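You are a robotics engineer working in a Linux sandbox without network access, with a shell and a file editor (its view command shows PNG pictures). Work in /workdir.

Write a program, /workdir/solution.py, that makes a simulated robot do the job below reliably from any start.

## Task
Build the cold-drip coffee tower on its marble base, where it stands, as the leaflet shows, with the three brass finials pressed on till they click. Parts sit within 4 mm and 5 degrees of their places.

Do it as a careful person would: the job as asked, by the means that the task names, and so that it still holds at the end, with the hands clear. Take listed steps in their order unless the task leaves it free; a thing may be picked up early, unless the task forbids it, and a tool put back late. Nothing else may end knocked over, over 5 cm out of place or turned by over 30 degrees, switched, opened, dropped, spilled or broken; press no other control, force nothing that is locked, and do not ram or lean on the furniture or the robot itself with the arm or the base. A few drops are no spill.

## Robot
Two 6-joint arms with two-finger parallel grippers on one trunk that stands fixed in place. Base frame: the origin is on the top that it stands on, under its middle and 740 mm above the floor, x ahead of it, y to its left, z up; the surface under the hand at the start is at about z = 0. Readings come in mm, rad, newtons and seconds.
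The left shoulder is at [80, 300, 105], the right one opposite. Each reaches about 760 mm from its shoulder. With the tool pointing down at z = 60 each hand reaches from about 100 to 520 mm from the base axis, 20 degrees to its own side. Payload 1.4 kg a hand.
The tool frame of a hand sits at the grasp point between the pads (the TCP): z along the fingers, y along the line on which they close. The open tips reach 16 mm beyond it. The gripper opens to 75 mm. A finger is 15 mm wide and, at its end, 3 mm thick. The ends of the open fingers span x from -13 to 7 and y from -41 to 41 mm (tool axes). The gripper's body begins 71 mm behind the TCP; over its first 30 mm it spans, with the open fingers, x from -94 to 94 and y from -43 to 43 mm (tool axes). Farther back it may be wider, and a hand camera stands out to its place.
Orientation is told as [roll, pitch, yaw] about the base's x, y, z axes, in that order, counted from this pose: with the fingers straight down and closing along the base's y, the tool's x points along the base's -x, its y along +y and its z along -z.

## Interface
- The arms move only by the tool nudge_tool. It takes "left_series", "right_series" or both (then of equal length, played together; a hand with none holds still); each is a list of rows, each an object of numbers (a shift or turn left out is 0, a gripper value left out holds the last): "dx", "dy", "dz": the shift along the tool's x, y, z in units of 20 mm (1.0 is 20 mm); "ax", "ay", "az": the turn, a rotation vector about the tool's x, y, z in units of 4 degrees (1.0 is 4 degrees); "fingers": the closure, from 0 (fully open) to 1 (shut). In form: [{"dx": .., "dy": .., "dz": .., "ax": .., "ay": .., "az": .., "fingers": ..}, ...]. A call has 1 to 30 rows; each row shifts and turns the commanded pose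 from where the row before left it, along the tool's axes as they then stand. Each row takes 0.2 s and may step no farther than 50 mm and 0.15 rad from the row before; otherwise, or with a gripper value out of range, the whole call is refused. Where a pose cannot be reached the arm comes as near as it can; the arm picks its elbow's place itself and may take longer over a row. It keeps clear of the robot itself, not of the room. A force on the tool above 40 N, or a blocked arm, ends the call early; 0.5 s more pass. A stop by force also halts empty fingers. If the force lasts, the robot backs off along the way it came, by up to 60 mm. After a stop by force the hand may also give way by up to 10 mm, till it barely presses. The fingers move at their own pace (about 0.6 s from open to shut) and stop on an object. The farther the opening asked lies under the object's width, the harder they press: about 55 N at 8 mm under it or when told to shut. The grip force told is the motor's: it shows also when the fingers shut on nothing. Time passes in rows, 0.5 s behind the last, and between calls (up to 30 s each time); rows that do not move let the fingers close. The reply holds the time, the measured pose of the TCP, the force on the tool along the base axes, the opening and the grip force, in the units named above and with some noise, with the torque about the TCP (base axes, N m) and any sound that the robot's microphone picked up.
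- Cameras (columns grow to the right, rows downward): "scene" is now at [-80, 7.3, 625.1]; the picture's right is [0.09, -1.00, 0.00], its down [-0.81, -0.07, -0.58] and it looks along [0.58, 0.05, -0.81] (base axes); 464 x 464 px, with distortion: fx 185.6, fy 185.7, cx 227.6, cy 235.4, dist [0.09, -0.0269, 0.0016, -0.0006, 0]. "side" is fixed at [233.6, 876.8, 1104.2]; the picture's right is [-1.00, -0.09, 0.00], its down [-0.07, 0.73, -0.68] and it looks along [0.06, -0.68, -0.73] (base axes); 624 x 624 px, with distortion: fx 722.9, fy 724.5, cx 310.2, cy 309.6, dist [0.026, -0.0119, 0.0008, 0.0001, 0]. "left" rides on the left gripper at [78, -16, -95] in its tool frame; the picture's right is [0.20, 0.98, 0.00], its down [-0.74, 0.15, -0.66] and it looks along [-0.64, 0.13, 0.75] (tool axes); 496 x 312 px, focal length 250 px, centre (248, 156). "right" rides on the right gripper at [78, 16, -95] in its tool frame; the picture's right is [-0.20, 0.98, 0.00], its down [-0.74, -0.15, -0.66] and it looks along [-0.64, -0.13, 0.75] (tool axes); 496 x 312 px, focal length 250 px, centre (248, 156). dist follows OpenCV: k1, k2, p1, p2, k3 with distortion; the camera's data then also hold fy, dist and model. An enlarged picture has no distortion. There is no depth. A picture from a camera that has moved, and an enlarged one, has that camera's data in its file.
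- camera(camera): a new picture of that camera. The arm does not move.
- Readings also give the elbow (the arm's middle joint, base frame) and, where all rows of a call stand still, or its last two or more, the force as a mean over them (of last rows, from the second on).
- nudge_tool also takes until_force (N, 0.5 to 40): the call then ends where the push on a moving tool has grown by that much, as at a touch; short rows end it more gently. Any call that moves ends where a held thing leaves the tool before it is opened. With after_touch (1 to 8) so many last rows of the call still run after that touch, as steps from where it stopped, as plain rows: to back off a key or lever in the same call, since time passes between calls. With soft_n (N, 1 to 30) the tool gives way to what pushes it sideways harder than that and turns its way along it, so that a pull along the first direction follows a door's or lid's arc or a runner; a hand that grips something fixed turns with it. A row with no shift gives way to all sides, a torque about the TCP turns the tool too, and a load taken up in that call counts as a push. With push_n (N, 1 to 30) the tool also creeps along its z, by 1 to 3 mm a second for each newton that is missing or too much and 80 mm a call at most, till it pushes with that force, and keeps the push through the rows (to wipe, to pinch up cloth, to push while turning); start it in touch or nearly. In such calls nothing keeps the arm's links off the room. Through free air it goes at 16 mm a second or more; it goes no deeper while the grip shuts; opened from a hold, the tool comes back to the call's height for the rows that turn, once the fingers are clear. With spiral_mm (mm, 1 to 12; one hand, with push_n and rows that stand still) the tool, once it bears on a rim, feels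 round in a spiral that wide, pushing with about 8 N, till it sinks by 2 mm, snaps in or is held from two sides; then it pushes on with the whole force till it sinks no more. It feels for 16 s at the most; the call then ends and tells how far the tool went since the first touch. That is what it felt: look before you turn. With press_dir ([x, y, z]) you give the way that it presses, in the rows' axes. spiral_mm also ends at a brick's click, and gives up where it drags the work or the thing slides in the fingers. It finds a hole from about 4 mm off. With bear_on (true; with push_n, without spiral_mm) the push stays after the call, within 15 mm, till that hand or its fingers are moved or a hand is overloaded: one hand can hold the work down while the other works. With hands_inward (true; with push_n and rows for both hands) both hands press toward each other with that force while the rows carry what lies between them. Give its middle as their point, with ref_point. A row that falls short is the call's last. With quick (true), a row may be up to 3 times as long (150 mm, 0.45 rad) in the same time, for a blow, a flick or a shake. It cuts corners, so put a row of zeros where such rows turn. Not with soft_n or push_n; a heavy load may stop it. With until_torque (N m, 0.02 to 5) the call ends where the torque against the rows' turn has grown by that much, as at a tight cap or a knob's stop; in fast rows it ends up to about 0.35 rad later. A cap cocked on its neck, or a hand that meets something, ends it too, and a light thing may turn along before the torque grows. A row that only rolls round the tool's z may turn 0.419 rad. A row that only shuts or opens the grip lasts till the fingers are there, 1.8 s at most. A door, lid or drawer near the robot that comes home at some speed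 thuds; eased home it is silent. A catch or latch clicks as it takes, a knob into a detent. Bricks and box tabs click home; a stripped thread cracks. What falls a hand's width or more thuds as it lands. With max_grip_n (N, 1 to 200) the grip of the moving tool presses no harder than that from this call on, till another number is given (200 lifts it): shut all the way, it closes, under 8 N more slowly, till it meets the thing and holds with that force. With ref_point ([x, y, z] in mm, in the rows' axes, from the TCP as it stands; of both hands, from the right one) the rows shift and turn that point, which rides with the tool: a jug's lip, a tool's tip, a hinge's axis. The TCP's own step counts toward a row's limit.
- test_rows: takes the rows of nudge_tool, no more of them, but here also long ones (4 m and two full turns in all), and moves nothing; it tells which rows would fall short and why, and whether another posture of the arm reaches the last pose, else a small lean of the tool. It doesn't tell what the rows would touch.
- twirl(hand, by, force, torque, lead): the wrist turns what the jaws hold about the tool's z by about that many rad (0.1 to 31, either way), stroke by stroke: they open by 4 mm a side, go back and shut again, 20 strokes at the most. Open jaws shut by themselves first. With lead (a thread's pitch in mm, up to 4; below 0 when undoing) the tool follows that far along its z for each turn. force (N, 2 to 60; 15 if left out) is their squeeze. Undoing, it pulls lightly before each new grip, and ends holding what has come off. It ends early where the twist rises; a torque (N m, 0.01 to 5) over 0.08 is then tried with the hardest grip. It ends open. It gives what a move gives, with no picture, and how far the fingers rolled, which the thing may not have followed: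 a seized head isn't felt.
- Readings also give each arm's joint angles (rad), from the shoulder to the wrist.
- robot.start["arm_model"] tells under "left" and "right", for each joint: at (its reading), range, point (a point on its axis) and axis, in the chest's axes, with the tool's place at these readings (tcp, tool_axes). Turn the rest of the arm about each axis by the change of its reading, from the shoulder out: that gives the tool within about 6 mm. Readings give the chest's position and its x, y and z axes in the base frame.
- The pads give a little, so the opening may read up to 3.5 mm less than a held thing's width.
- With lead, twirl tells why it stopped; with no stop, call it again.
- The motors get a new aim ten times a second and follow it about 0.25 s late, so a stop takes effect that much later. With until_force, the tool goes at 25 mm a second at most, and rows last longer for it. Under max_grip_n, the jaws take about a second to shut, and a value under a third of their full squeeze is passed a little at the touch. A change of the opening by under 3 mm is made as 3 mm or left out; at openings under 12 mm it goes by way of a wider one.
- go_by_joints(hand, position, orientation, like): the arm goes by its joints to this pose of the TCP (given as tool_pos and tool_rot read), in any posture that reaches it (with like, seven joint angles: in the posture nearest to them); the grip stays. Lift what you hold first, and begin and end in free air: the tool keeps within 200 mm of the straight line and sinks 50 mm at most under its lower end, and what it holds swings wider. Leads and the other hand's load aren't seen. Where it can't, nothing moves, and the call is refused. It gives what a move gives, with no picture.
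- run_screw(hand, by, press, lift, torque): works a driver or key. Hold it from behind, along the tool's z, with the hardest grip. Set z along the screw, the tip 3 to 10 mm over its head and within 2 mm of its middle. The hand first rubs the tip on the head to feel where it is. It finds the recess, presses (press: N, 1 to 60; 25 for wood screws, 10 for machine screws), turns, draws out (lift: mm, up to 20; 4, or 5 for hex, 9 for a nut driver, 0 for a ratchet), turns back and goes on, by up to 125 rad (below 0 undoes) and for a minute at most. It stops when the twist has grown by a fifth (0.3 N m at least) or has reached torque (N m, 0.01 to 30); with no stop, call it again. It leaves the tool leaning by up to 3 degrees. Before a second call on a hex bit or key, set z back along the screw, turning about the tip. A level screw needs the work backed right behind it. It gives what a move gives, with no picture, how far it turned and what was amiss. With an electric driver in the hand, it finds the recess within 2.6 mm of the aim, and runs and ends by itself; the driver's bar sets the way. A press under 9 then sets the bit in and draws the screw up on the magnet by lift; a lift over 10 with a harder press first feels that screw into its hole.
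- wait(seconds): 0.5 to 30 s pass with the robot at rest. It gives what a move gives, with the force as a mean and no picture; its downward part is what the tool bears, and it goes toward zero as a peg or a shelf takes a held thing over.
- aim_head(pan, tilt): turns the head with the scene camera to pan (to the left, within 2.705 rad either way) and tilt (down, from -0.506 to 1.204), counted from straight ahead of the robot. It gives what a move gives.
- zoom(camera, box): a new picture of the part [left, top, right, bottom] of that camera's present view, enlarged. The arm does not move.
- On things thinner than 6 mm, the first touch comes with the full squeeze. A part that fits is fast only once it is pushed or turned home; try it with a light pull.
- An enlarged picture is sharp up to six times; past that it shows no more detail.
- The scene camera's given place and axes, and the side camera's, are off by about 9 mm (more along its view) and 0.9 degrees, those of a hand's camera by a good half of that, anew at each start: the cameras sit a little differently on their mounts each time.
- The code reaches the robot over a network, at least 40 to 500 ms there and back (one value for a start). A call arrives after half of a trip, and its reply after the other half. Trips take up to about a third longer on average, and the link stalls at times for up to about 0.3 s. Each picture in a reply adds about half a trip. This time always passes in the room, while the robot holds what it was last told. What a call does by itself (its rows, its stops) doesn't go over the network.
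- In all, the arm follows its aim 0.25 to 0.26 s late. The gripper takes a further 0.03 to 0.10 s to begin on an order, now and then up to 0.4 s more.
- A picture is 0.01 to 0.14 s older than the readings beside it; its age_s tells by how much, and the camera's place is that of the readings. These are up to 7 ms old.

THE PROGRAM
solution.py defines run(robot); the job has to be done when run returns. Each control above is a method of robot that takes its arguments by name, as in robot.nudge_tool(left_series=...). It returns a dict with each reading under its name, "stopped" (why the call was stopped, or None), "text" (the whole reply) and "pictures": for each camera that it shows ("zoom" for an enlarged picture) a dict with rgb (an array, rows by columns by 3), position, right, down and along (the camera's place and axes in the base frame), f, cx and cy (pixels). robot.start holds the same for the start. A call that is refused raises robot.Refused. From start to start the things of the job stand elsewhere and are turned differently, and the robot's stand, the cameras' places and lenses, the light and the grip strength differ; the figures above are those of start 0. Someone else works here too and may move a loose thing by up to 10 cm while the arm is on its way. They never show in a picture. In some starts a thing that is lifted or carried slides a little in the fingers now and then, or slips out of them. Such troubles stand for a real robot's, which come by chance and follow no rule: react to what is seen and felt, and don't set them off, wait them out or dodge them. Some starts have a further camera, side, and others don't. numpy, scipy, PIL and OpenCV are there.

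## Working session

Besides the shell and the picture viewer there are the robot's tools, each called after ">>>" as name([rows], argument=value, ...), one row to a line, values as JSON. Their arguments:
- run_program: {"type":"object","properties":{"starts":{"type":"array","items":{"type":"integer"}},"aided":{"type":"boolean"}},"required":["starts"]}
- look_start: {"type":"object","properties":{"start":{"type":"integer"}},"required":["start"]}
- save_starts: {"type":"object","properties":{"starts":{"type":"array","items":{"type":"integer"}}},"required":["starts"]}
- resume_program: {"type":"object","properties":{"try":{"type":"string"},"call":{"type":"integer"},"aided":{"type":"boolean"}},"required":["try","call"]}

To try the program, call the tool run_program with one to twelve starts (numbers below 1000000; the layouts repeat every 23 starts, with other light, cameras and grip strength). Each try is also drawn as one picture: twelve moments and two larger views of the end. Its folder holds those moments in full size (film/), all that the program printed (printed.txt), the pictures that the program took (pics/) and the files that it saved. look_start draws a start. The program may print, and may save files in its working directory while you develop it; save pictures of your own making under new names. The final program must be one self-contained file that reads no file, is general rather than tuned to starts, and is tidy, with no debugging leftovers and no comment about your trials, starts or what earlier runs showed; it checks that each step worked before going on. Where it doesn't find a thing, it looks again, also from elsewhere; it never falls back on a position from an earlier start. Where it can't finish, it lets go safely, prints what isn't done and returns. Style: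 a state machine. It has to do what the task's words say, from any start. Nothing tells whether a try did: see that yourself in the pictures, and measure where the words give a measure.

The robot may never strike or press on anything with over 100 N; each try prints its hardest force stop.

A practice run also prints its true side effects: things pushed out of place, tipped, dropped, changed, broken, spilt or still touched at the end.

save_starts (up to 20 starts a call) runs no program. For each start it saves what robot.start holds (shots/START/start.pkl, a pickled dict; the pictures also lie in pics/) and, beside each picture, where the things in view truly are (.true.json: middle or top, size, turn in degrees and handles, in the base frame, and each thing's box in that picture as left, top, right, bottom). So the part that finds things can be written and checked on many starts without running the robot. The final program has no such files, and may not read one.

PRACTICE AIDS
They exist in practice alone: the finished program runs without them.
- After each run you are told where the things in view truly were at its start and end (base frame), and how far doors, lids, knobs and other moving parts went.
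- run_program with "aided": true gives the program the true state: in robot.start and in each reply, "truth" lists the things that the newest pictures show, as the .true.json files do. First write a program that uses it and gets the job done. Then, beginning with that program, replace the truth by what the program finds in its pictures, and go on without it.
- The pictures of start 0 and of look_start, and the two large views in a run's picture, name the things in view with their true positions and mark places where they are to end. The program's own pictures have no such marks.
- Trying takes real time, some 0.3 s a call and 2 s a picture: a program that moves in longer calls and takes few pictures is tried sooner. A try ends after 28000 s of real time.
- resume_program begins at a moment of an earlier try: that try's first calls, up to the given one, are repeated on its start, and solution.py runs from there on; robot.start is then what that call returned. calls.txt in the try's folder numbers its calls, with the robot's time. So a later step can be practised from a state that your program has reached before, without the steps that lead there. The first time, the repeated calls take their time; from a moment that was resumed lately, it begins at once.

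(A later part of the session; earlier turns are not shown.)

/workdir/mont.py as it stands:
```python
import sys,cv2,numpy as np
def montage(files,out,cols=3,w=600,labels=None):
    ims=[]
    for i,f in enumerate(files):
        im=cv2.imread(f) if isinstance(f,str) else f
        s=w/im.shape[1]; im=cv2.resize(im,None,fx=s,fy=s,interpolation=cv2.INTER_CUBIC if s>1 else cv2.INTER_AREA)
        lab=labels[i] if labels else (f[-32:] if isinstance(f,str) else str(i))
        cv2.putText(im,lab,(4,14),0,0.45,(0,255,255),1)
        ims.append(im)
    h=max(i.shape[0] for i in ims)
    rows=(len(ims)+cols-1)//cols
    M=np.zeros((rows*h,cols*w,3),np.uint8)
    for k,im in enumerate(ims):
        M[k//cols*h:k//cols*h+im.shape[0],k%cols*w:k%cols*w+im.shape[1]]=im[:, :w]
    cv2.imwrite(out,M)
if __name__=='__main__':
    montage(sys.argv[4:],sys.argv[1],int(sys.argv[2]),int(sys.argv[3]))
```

View /workdir/v/a.png

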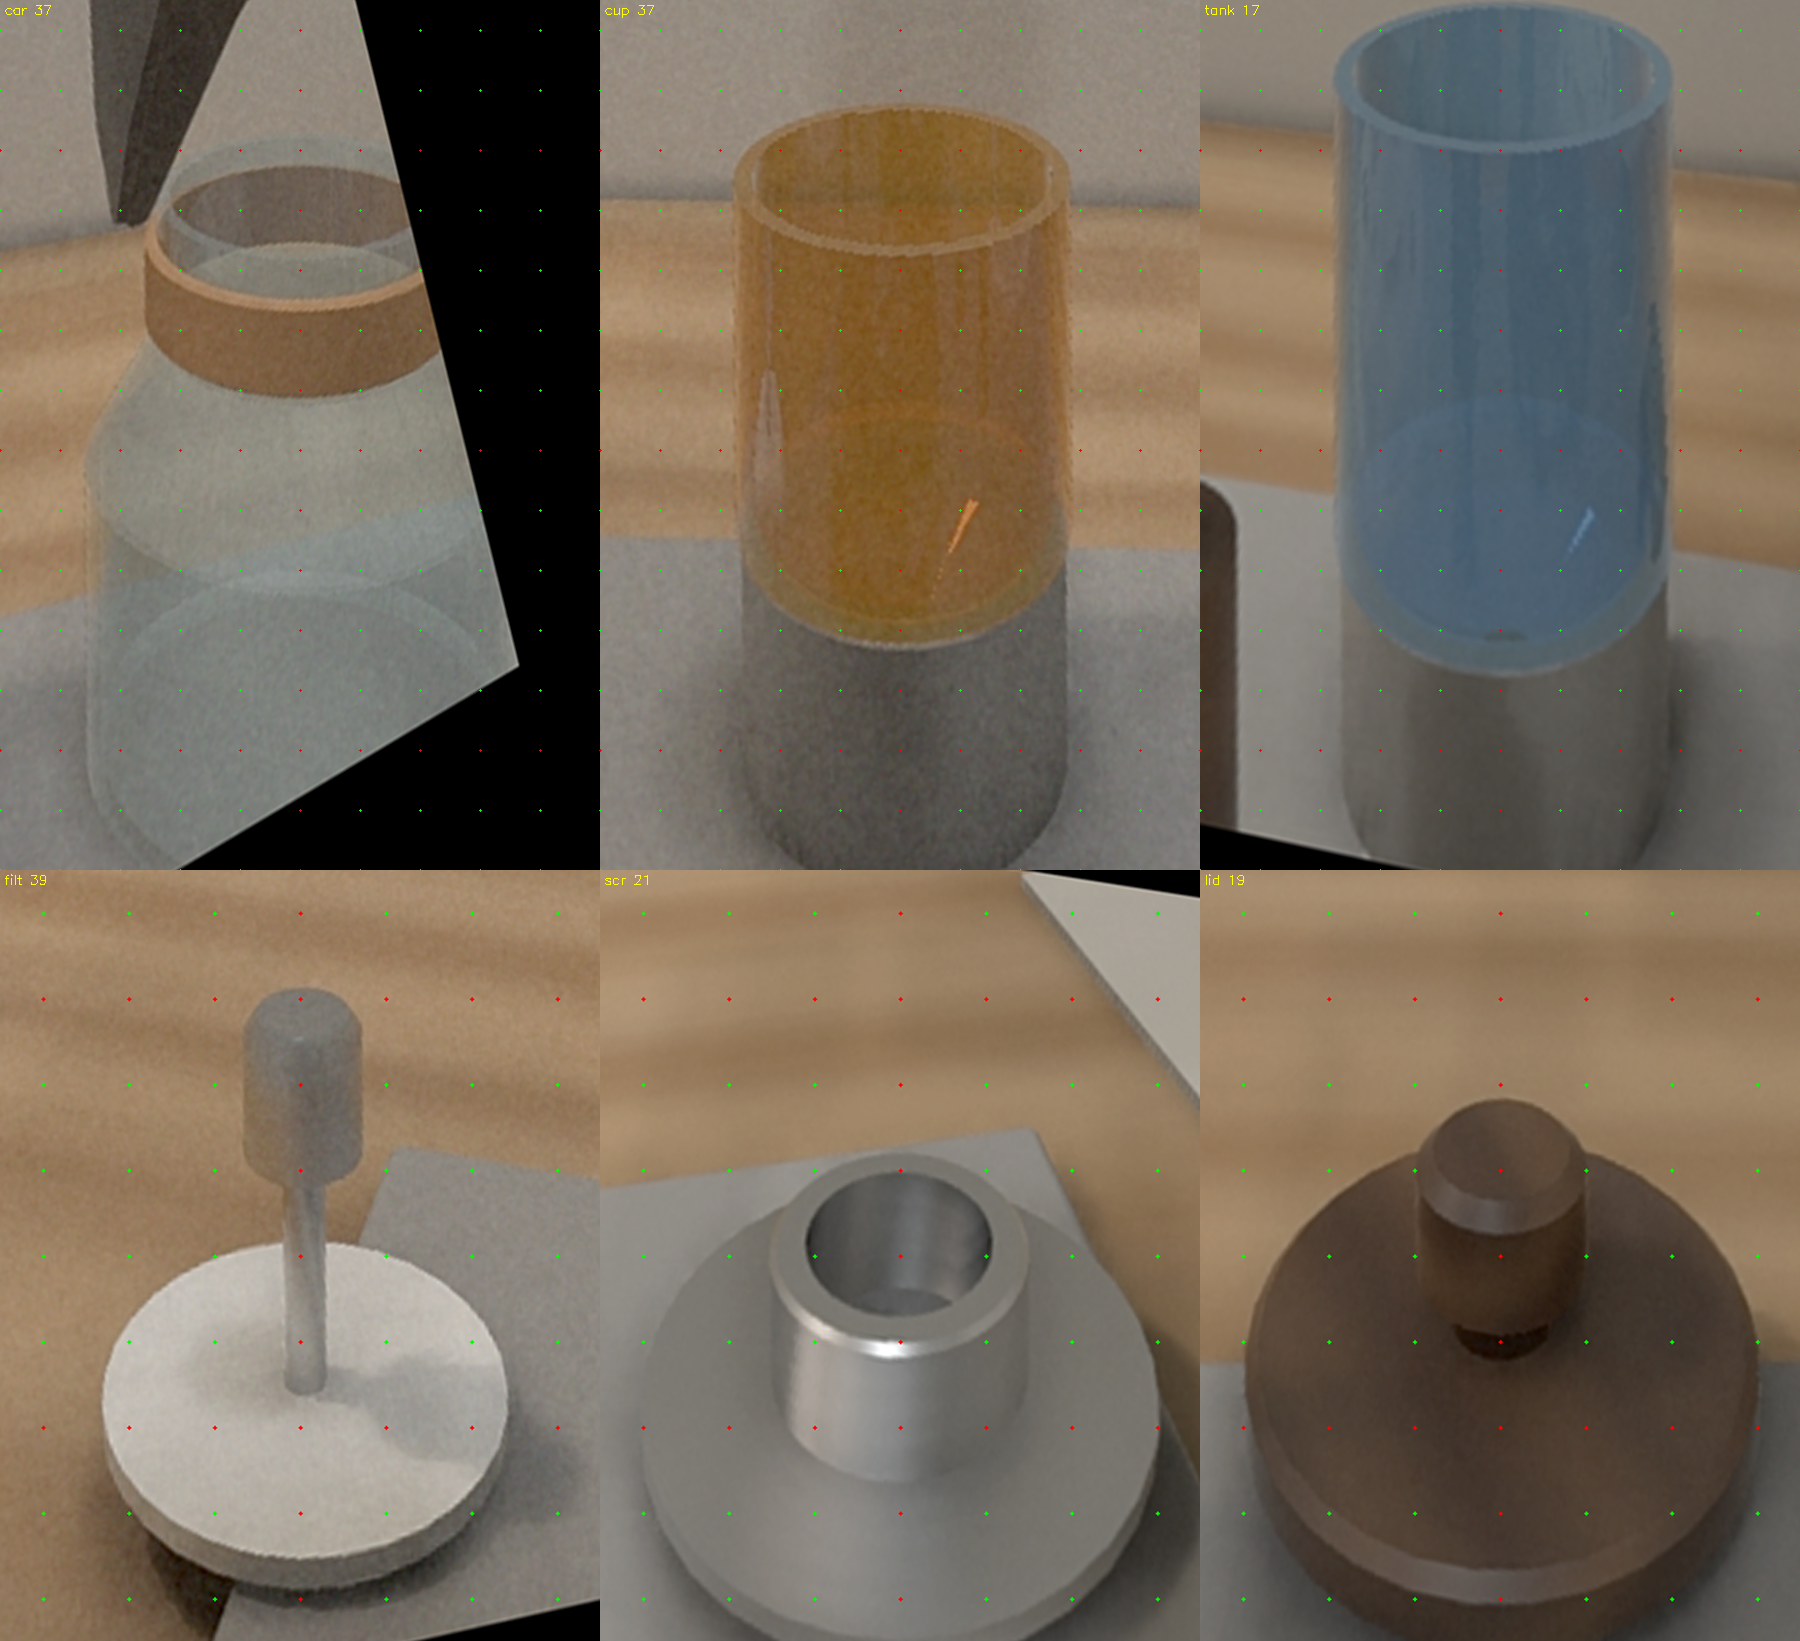

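```bash
cd /workdir && ls && cat kin.py && cat arm0.py
```

```text
arm0.py
ba.py
ba0.pkl
ba1.pkl
ba2.pkl
close2.pkl
dev.py
kin.py
mont.py
pics
runs
shots
solution.py
start0
survey.py
survey2.py
t1.py
t10.py
t11.py
t12.py
t13.py
t14.py
t15.py
t16.py
t2.py
t3.py
t4.py
t5.py
t6.py
t7.py
t8.py
t9.py
v
vis.py
x1.py
x2.py
x3.py
xarm.py
import numpy as np, cv2, time, pickle, math
from scipy.spatial.transform import Rotation as Rot
DOWN=np.diag([-1.,1.,-1.])
def rotv(v): return cv2.Rodrigues(np.asarray(v,float))[0]
def logr(R): return Rot.from_matrix(R).as_rotvec()
def rpy2R(o): return Rot.from_euler('xyz',o).as_matrix()@DOWN
def R2rpy(R): return Rot.from_matrix(R@DOWN).as_euler('xyz')
def pose(p,R):
    T=np.eye(4); T[:3,:3]=R; T[:3,3]=p; return T
def aimed(az,tilt,roll=0.):
    return rotv([0,0,az])@rotv([0,-tilt,0])@DOWN@rotv([0,0,roll])
J=[0,1,3,4,5,6]
class Kin:
    def __init__(s,start,side):
        m=start['arm_model'][side]; s.side=side
        s.at=np.array(m['at'])[J]; s.lim=np.array(m['range'])[J]
        s.pt=np.array(m['point'])[J]+[0,0,105.]; s.ax=np.array(m['axis'])[J]
        s.ax/=np.linalg.norm(s.ax,axis=1)[:,None]
        U,_,V=np.linalg.svd(np.array(m['tool_axes']).T)
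        s.T0=pose(np.array(m['tcp'])+[0,0,105.],U@V)
        s.base=s.pt[0][:2]
    def chain(s,q):
        T=np.eye(4); P=[];A=[]
        for i in range(6):
            P.append(T[:3,:3]@s.pt[i]+T[:3,3]); A.append(T[:3,:3]@s.ax[i])
            R=rotv(s.ax[i]*(q[i]-s.at[i])); T=T@pose(s.pt[i]-R@s.pt[i],R)
        return T@s.T0,np.array(P),np.array(A)
    def fk(s,q): return s.chain(q)[0]
    def jac(s,q):
        T,P,A=s.chain(q); return T,np.vstack([np.cross(A,T[:3,3]-P).T,A.T])
    def ik(s,T,q=None):
        if q is None:
            d=T[:3,3][:2]-s.base; q=np.array([math.atan2(d[1],d[0])*s.ax[0][2],0.3,1.7,0.5,1.57,0])
        q=np.array(q,float)
        for _ in range(60):
            C,Jm=s.jac(q); e=np.r_[T[:3,3]-C[:3,3],200*logr(T[:3,:3]@C[:3,:3].T)]
            if np.linalg.norm(e)<0.02: break
            Jm[3:]*=200
            dq=np.linalg.solve(Jm.T@Jm+25*np.eye(6),Jm.T@e); dq*=min(1,0.4/np.abs(dq).max())
            q=np.clip(q+dq,s.lim[:,0],s.lim[:,1])
        return q,np.linalg.norm(e)
from vis import *
def turn(axis,a):
    a=np.asarray(a,float); R=np.zeros(a.shape+(3,3)); i,j=(axis+1)%3,(axis+2)%3
    R[...,axis,axis]=1; R[...,i,i]=R[...,j,j]=np.cos(a); R[...,j,i]=np.sin(a); R[...,i,j]=-np.sin(a); return R
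G=dict(sx=20.,sz=105.,up=264.,fore=252.24,bend=0.2402,w=74.,tx=44.,tz=166.3)
def chain(q,base,g=G):
    q=np.asarray(q,float); Rz=turn(2,q[...,0]); ahead=Rz[...,0]
    d=lambda a: np.sin(a)[...,None]*ahead+np.cos(a)[...,None]*Rz[...,2]
    S=np.r_[base,g['sz']]+g['sx']*ahead; E=S+g['up']*d(q[...,1]); W=E+g['fore']*d(q[...,1]+q[...,2]-g['bend'])
    th=q[...,1:4].sum(-1); N=W+g['w']*d(th); Rw=Rz@turn(1,th); R=Rw@turn(0,q[...,4])@turn(2,q[...,5])
    return S,E,W,N,Rw,R,N+R@[g['tx'],0,g['tz']]
```

```bash
cd /workdir && cat vis.py && cat dev.py && cat ba.py && cat xarm.py
```

```text
from kin import *
def unit(v):
    v=np.asarray(v,float); return v/np.maximum(np.linalg.norm(v,axis=-1,keepdims=True),1e-12)
def apply(T,P): return P@T[:3,:3].T+T[:3,3]
def inv(T): return pose(-T[:3,:3].T@T[:3,3],T[:3,:3].T)

class Lathe:
    """A solid of revolution; its profile (radius, height) runs from the foot outward, up and back in."""
    def __init__(self,profile,at=(0,0),marks=(),clear=False,solid=True,skip=()):
        self.profile=np.array(profile,float); self.at=np.array([at[0],at[1],0.]); self.marks=marks; self.clear=clear; self.solid=solid and not clear; self.skip=skip
        self.update()
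    def update(self):
        p=self.profile; d=np.diff(p,axis=0); self.length=np.hypot(*d.T)
        self.normal=np.c_[d[:,1],-d[:,0]]/self.length[:,None]
        n=self.normal; mid=np.vstack([n[:1],(n[:-1]+n[1:])/(1+np.sum(n[:-1]*n[1:],1))[:,None].clip(0.5),n[-1:]])
        self.core=p-0.25*mid; self.core[:,0]=np.where(p[:,0]>0,self.core[:,0],0)
        self.centre=self.at+[0,0,(p[:,1].min()+p[:,1].max())/2]; self.reach=math.hypot(p[:,0].max(),np.ptp(p[:,1])/2)
    def edges(self,eye,gap):
        e=eye-self.at; rho=math.hypot(e[0],e[1])+1e-9; phi=math.atan2(e[1],e[0]); p,n=self.profile,self.normal
        out=[]
        for i in range(len(n)):
            (r0,z0),(r1,z1)=p[i],p[i+1]
            if abs(n[i,0])>0.05 and (n[i,0]>0 or self.clear) and i+0.5 not in self.skip:
                c=(n[i,0]*r0+n[i,1]*(z0-e[2]))/(n[i,0]*rho)
                m=int(self.length[i]/gap+0.5)
                if abs(c)<1 and m:
                    s=(np.arange(m)+0.5)/m
                    for a in (phi+math.acos(c),phi-math.acos(c)):
                        u=np.array([math.cos(a),math.sin(a),0]); A=r0*u+[0,0,z0]; D=(r1-r0)*u+[0,0,z1-z0]
                        out.append(np.c_[A+s[:,None]*D,np.tile(unit(D),(m,1)),i+s])
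            if i and r0>0 and i not in self.skip:
                m=max(8,int(2*math.pi*r0/gap)); a=(np.arange(m)+0.5)*2*math.pi/m
                front=[n[k,0]*(rho*np.cos(a)-r0)+n[k,1]*(e[2]-z0)>0 for k in (i-1,i)]
                convex=n[i-1,0]*n[i,1]-n[i-1,1]*n[i,0]>1e-3; sharp=n[i-1]@n[i]<0.55 or i in self.marks
                keep=(front[0]!=front[1])&convex|front[0]&front[1]&sharp
                if self.clear and sharp: keep[:]=True
                a=a[keep]+phi; c,s=np.cos(a),np.sin(a); o=np.zeros_like(a)
                out.append(np.c_[r0*c,r0*s,o+z0,-s,c,o,o+i])
        out=np.vstack(out) if out else np.zeros((0,7))
        out[:,:3]+=self.at
        return out
    def hides(self,eye,P):
        hit=np.zeros(len(P),bool); D=P-eye; o=self.centre-eye
        t=np.clip(D@o/np.sum(D*D,1),0,1); near=np.linalg.norm(D*t[:,None]-o,axis=1)<self.reach
        if not near.any(): return hit
        D=D[near][:,None,:]; e=eye-self.at; r0,z0=self.core[:-1].T; dr,dz=np.diff(self.core,axis=0).T
        dz=np.where(np.abs(dz)<1e-3,1e-3,dz); k=dr/dz; re=r0+k*(e[2]-z0); rd=k*D[...,2]
        a=D[...,0]**2+D[...,1]**2-rd*rd; b=e[0]*D[...,0]+e[1]*D[...,1]-re*rd; c=e[0]**2+e[1]**2-re*re
        with np.errstate(invalid='ignore',divide='ignore'):
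            root=np.sqrt(b*b-a*c); h=np.zeros(a.shape,bool)
            for t in ((-b+root)/a,(-b-root)/a):
                s=(e[2]+t*D[...,2]-z0)/dz; h|=(t>0)&(t<1)&(s>=0)&(s<=1)
            flat=np.abs(dz)<0.3
            t=(z0+dz/2-e[2])/D[...,2]; s=(np.hypot(e[0]+t*D[...,0],e[1]+t*D[...,1])-r0)/dr
            h=np.where(flat,(t>0)&(t<1)&(s>=0)&(s<=1),h)
        hit[near]=h.any(1); return hit

class Wire:
    """Straight edges that hide nothing."""
    solid=False
    def __init__(self,points): self.points=np.array(points,float)
    def edges(self,eye,gap):
        out=[]
        for i,(A,B) in enumerate(zip(self.points[:-1],self.points[1:])):
            m=max(1,int(np.linalg.norm(B-A)/gap)); s=(np.arange(m)+0.5)/m
            out.append(np.c_[A+s[:,None]*(B-A),np.tile(unit(B-A),(m,1)),i+s])
        return np.vstack(out)

class Body:
    def __init__(self,name,shape,T): self.name=name; self.shape=shape; self.T=np.array(T,float)

class View:
    def __init__(self,pic):
        rgb=pic['rgb'].astype(np.float32); self.rgb=pic['rgb']
        self.img=cv2.GaussianBlur(rgb@np.array([[.33,.34,.33],[.7,0,-.7],[-.5,1,-.5]],np.float32).T,(0,0),0.7)
        self.h,self.w=rgb.shape[:2]; self.f=pic['f']; self.c=np.array([pic['cx'],pic['cy']])-0.5
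        R=np.array([pic['right'],pic['down'],pic['along']]).T; U,_,V=np.linalg.svd(R)
        self.read=pose(pic['position'],U@V); self.T=self.read.copy(); self.mask=np.zeros((self.h,self.w),bool)
    def project(self,P):
        c=(P-self.T[:3,3])@self.T[:3,:3]; z=np.maximum(c[...,2],1.)
        return self.c+self.f*c[...,:2]/z[...,None],c[...,2]
    def inside(self,u,z,pad=3):
        ok=(z>15)&(u[:,0]>pad)&(u[:,0]<self.w-1-pad)&(u[:,1]>pad)&(u[:,1]<self.h-1-pad)
        ok[ok]=~self.mask[np.rint(u[ok,1]).astype(int),np.rint(u[ok,0]).astype(int)]; return ok
    def outline(self,bodies,hiders,px=5):
        eye=self.T[:3,3]; rows=[]
        for b,body in enumerate(bodies):
            e=apply(inv(body.T),eye)
            for l,part in enumerate(body.shape):
                dist=np.linalg.norm(e-part.centre) if isinstance(part,Lathe) else np.linalg.norm(e)*2
                E=part.edges(e,px*max(dist,60)/self.f)
                P=apply(body.T,E[:,:3]); ok=self.inside(*self.project(P))
                rows.append(np.c_[P,E[:,3:6]@body.T[:3,:3].T,E[:,6],np.full(len(P),l),np.full(len(P),b)][ok])
        rows=np.vstack(rows)
        for body in hiders:
            Ti=inv(body.T)
            for part in body.shape:
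                if part.solid and len(rows): rows=rows[~part.hides(apply(Ti,eye),apply(Ti,rows[:,:3]))]
        return rows
    def normals(self,rows):
        u,z=self.project(rows[:,:3]); t=unit(self.project(rows[:,:3]+0.05*rows[:,3:6])[0]-u)
        return u,np.c_[-t[:,1],t[:,0]],z
    def flow(self,P):
        """Pixels moved per mm of motion of the points: (n, 2, 3)."""
        R=self.T[:3,:3]; c=(P-self.T[:3,3])@R; z=c[:,2:3]
        return self.f/z[:,:,None]*(R.T[None,:2]-(c[:,:2]/z)[:,:,None]*R.T[None,2:3])
    def slopes(self,u,n,reach):
        s=np.arange(-reach-1,reach+2,dtype=np.float32); t=np.c_[n[:,1],-n[:,0]]; prof=0
        for k in (-1.5,0,1.5):
            g=((u+k*t)[:,None,:]+s[None,:,None]*n[:,None,:]).astype(np.float32)
            prof=prof+cv2.remap(self.img,g,None,cv2.INTER_LINEAR,borderMode=cv2.BORDER_REPLICATE)/3
        return np.linalg.norm(prof[:,2:]-prof[:,:-2],axis=2)/2
    def peaks(self,u,n,reach):
        g=self.slopes(u,n,reach+1); a,b,c=g[:,:-2],g[:,1:-1],g[:,2:]
        top=(b>a)&(b>=c); off=np.arange(-reach,reach+1)+np.where(top,(a-c)/np.minimum(2*(a-2*b+c),-1e-6),0)
        return off,np.where(top,b*b/(b*b+9.),0)*np.sqrt(np.minimum(b,25)/25)
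    def edge_maps(self,blur):
        gx=cv2.Sobel(self.img,cv2.CV_32F,1,0,scale=1/8); gy=cv2.Sobel(self.img,cv2.CV_32F,0,1,scale=1/8); maps=[]
        for a in np.arange(8)*math.pi/8:
            along=np.linalg.norm(math.cos(a)*gx+math.sin(a)*gy,axis=2); across=np.linalg.norm(math.cos(a)*gy-math.sin(a)*gx,axis=2)
            g=np.maximum(along-1.5*across,0); g=g*g/(g*g+6.); g=cv2.GaussianBlur(g,(0,0),blur)
            maps.append(np.where(self.mask,0,g-cv2.GaussianBlur(g,(0,0),3*blur+3)))
        return np.pad(np.array(maps),((0,0),(1,1),(1,1)))
def lookup(maps,n,u):
    o=np.rint(np.arctan2(n[...,1],n[...,0])*8/math.pi).astype(int)%8
    x=np.clip(np.rint(u[...,0]).astype(int)+1,0,maps.shape[2]-1); y=np.clip(np.rint(u[...,1]).astype(int)+1,0,maps.shape[1]-1)
    return maps[o,y,x]
def twist(T,x):
    """Shift a pose by x[:3] and turn it by x[3:] about its own origin (world axes)."""
    return pose(T[:3,3]+x[:3],rotv(x[3:6])@T[:3,:3])
def between(A,B): return np.r_[B[:3,3]-A[:3,3],logr(B[:3,:3]@A[:3,:3].T)]
def motion(P,o):
    """Motion of points per twist about o: (n, 3, 6)."""
    d=P-o; M=np.zeros((len(P),3,6)); M[:,:,:3]=np.eye(3)
    M[:,0,4],M[:,0,5],M[:,1,3],M[:,1,5],M[:,2,3],M[:,2,4]=d[:,2],-d[:,1],-d[:,2],d[:,0],d[:,1],-d[:,0]
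    return M
def match(off,strength,pred,sigma):
    w=strength*np.exp(-0.5*((off-pred[:,None])/np.reshape(sigma,(-1,1)))**2); tot=w.sum(1)
    return (w*off).sum(1)/np.maximum(tot,1e-9),tot/(tot+0.12)
from vis import *
from mont import montage
np.set_printoptions(suppress=True,linewidth=170,precision=3)
def at(x,y,z,yaw=0): return pose([x,y,z],rotv([0,0,yaw]))
def overlay(v,rows,scale=2,flip=True,col=(0,255,0),gain=0.7,im=None):
    if im is None: im=cv2.resize((255*(v.rgb[:,:,::-1]/255)**gain).astype(np.uint8),None,fx=scale,fy=scale,interpolation=cv2.INTER_CUBIC)
    u,_=v.project(rows[:,:3])
    for p in (u+0.5)*scale-0.5: cv2.circle(im,(int(p[0]*16),int(p[1]*16)),12,col,-1,cv2.LINE_AA,4)
    return im[::-1,::-1].copy() if flip else im
def dark_mask(v,side):
    g=cv2.GaussianBlur(v.rgb.astype(np.float32),(0,0),1.5)
    yy,xx=np.mgrid[:v.h,:v.w]; X=(xx-v.c[0])/v.f*250.3+248; Y=(yy-v.c[1])/v.f*250.3+156
    if side=='right': X=496-X
    m=np.zeros((312,496),np.uint8)
    for poly in ([(150,88),(200,88),(175,312),(0,312),(0,210)],[(300,115),(345,115),(470,312),(280,312)],[(0,250),(496,240),(496,312),(0,312)]): cv2.fillPoly(m,[np.array(poly)],1)
    v.mask=cv2.remap(m,X.astype(np.float32),Y.astype(np.float32),cv2.INTER_NEAREST)>0
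def coarse(v,bodies,hiders,rad=0.12):
    for blur,rr in ((2.0,rad),):
        rows=v.outline(bodies,hiders,7); maps=v.edge_maps(blur); u,n,z=v.normals(rows)
        J=-v.flow(rows[:,:3])@motion(rows[:,:3],v.T[:3,3]); R=v.T[:3,:3]
        g=np.arange(-rr,rr,blur*1.2/v.f); best=(-1e9,None)
        for roll in (-0.04,-0.02,0,0.02,0.04):
            W=np.array([[a,b,roll] for a in g for b in g])@R.T
            s=lookup(maps,n[None],u[None]+np.einsum('nij,kj->kni',J[:,:,3:],W)).sum(1)
            if s.max()>best[0]: best=(s.max(),W[s.argmax()])
        v.T=twist(v.T,np.r_[0,0,0,best[1]])
def fitcam(v,bodies,hiders,sig=(5,4,3,2,1.5,1.2,1,1),prior=(10,0.05)):
    for s in sig:
        rows=v.outline(bodies,hiders); u,n,z=v.normals(rows); off,st=v.peaks(u,n,int(3*s+1))
        J=-np.einsum('ni,nij->nj',n,v.flow(rows[:,:3])@motion(rows[:,:3],v.T[:3,3])); x=np.zeros(6)
        for _ in range(4):
            m,w=match(off,st,J@x,s); H=J.T@(J*w[:,None])+np.diag([prior[0]**-2]*3+[prior[1]**-2]*3)*s*s
            x=np.linalg.solve(H,J.T@(w*m))
        v.T=twist(v.T,x)
    return rows,w,m-J@x,H
def post(h): return [Lathe([(0,0),(8.3,0),(9,.7),(9,9),(9,h-22),(4.5,h-22),(4.5,h-1.5),(3,h),(0,h)],marks=(3,))]
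SH=dict(long=post(141),short=post(126),
 base=[Lathe([(0,0),(81,0),(81,15),(80,16),(0,16)],marks=(2,)),Lathe([(37,16),(41,16),(41,20),(37,20),(37,16.01)])]+[Lathe([(0,16),(4.5,16),(4.5,26.5),(3,28),(0,28)],at=(62*math.cos(a),62*math.sin(a))) for a in (0,2.0944,4.18879)],
 shelf=[Lathe([(23,0),(75,0),(75,10),(23,10),(23,0.01)])])
def scene(O=(360,0)):
    x,y=O
    B=[Body('base',SH['base'],at(x,y,8))]+[Body('long',SH['long'],at(x+d,y+142,8)) for d in (-52,2,56)]+[Body('short',SH['short'],at(x+d,y-142,8)) for d in (-52,2,56)]
    return B+[Body('shelf',SH['shelf'],at(x,y+d,20)) for d in (272,-272)]
def rectify(v,foot,axis,w,z0,z1,ppm=5,grid=10):
    foot=np.array(foot,float); axis=unit(axis); side=unit(np.cross(foot-v.T[:3,3],axis))
    r=np.arange(-w*ppm,w*ppm)/ppm; z=np.arange(z1*ppm,z0*ppm,-1)/ppm
    u,_=v.project(foot+r[None,:,None]*side+z[:,None,None]*axis)
    im=cv2.remap((255*(v.rgb[:,:,::-1]/255)**0.65).astype(np.uint8),u.astype(np.float32),None,cv2.INTER_CUBIC)
    for a in range(-100,101,grid):
        for b in range(-100,200,grid):
            cv2.circle(im,(int((a+w)*ppm),int((z1-b)*ppm)),1,(0,255,0) if a and b%50 else (0,0,255),-1)
    return im
from dev import *
def params_rows(B,rows):
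    out=[]
    for b in np.unique(rows[:,8]).astype(int):
        for l in np.unique(rows[rows[:,8]==b,7]).astype(int):
            k=np.where((rows[:,8]==b)&(rows[:,7]==l))[0]; part=B[b].shape[l]; P=apply(inv(B[b].T),rows[k,:3])
            if isinstance(part,Lathe): P=P-part.at; out.append((b,l,k,rows[k,6],np.arctan2(P[:,1],P[:,0])))
            else: out.append((b,l,k,rows[k,6],None))
    return out
def points(B,pr,n):
    P=np.zeros((n,3))
    for b,l,k,s,a in pr:
        part=B[b].shape[l]
        if a is None: Q=np.stack([np.interp(s,np.arange(len(part.points)),part.points[:,i]) for i in range(3)],1)
        else:
            i=np.arange(len(part.profile)); r=np.interp(s,i,part.profile[:,0]); Q=part.at+np.c_[r*np.cos(a),r*np.sin(a),np.interp(s,i,part.profile[:,1])]
        P[k]=apply(B[b].T,Q)
    return P
def adjust(views,build,p,free,sigs=(3,2,1.5,1,1),cam=(10,0.05),pw=3.):
    for s in sigs:
        B=build(p); Bs=[build({**p,k:p[k]+0.01}) for k in free]; data=[]
        for v in views:
            rows=v.outline(B,B); u,n,z=v.normals(rows); off,st=v.peaks(u,n,int(3*s+1)); nf=np.einsum('ni,nij->nj',n,v.flow(rows[:,:3]))
            pr=params_rows(B,rows); P0=points(B,pr,len(rows))
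            Jp=np.stack([np.sum(nf*(points(b,pr,len(rows))-P0),1)/0.01 for b in Bs],1)
            data.append((-np.einsum('nj,njk->nk',nf,motion(rows[:,:3],v.T[:3,3])),Jp,off,st,np.clip(v.f/z/1.5,0.4,1)))
        xp=np.zeros(len(free)); xs=[np.zeros(6) for v in views]
        for it in range(4):
            H=np.eye(len(free))/pw**2; g=np.zeros(len(free)); keep=[]
            for (Jc,Jp,off,st,wt),x in zip(data,xs):
                m,w=match(off,st,Jc@x+Jp@xp,s); w=w*wt**2
                A=np.linalg.inv(Jc.T@(Jc*w[:,None])+np.diag([cam[0]**-2]*3+[cam[1]**-2]*3)); Bm=Jc.T@(Jp*w[:,None]); a=Jc.T@(w*m)
                H+=Jp.T@(Jp*w[:,None])-Bm.T@A@Bm; g+=Jp.T@(w*m)-Bm.T@A@a; keep.append((A,Bm,a))
            xp=np.linalg.solve(H,g); xs=[A@(a-Bm@xp) for A,Bm,a in keep]
        for v,x in zip(views,xs): v.T=twist(v.T,x)
        for k,d in zip(free,xp): p[k]+=d
    sd=np.sqrt(np.diag(np.linalg.inv(H)))
    print(' '.join(f'{k}={p[k]:.2f}({e:.2f})' for k,e in zip(free,sd)))
LOG=[]
class Arm:
    def __init__(s,robot,side):
        s.r=robot; s.side=side; s.k=Kin(robot.start,side); s.take(robot.start); s.cmd=s.T.copy()
        p=robot.start['pictures'][side]
        s.cam=np.linalg.inv(s.T)@pose(p['position'],np.array([p['right'],p['down'],p['along']]).T)
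    def take(s,r):
        h=s.side; s.last=r
        s.T=pose(r[h+'_tool_pos'],rpy2R(r[h+'_tool_rot'])); s.q=np.array(r[h+'_joint angles'])[J]; s.F=np.array(r[h+'_ft_force']); s.gap=r[h+'_finger_gap']
        for k in r:
            if 'reach' in k: print('  !!',k,r[k])
        if r.get('stopped'): print('  stopped',r['stopped'])
    def goto(s,T):
        r=s.r.go_by_joints(hand=s.side,position=[float(x) for x in T[:3,3]],orientation=[float(x) for x in R2rpy(T[:3,:3])]); s.take(r); s.cmd=T.copy(); return r
    def rows(s,Ts,step=30,ang=0.12,fingers=None):
        out=[];C=s.cmd
        for T in Ts:
            w=logr(C[:3,:3].T@T[:3,:3]); d=T[:3,3]-C[:3,3]
            n=max(1,math.ceil(np.linalg.norm(d)/step),math.ceil(np.linalg.norm(w)/ang))
            for i in range(n):
                l=(C[:3,:3]@rotv(w*i/n)).T@d/n/20; a=np.degrees(w/n)/4
                out.append(dict(zip(('dx','dy','dz','ax','ay','az'),map(float,np.r_[l,a]))))
            C=T
        if fingers is not None: out[0]['fingers']=fingers
        s.cmd=C.copy(); return out
    def move(s,*Ts,step=30,ang=0.12,fingers=None,hold=0,**kw):
        rows=s.rows(Ts,step,ang,fingers)+[{'dx':0}]*hold
        for i in range(0,len(rows),30):
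            r=s.r.nudge_tool(**{s.side+'_series':rows[i:i+30]},**kw); s.take(r)
        return r
    def err(s): return np.r_[s.T[:3,3]-s.cmd[:3,3],np.degrees(logr(s.T[:3,:3]@s.cmd[:3,:3].T))].round(2)
    def lookpose(s,target,tilt,dist,up=18,daz=0,roll=0):
        target=np.array(target,float); d=target[:2]-s.k.base
        R=aimed(math.atan2(d[1],d[0])+np.radians(daz),np.radians(tilt),np.radians(roll))
        ray=s.cam[:3,:3]@[0,-math.sin(np.radians(up)),math.cos(np.radians(up))]
        return pose(target-R@(s.cam[:3,3]+ray*dist),R)
    def shot(s,tag,box=None):
        r=s.r.camera(camera=s.side) if box is None else s.r.zoom(camera=s.side,box=[float(b) for b in box])
        p=list(r['pictures'].values())[0]
        LOG.append(dict(tag=tag,side=s.side,q=s.q.copy(),T=s.T.copy(),cmd=s.cmd.copy(),gap=s.gap,pic=p)); return p
    def zoom_on(s,tag,target,size):
        c=np.linalg.inv(s.T@s.cam)@np.r_[target,1]; u=248+250.3*c[0]/c[2]; v=156+250.3*c[1]/c[2]
        h=min(156,max(26,250*size/c[2]/2)); w=h*496/312
        u=np.clip(u,w,496-w); v=np.clip(v,h,312-h)
        return s.shot(tag,[u-w,v-h,u+w,v+h])
def shift(T,d):
    T=T.copy(); T[:3,3]+=d; return T
def save(robot):
    st={k:v for k,v in robot.start.items() if k!='pictures'}
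    pickle.dump((st,LOG),open('log.pkl','wb'))
```

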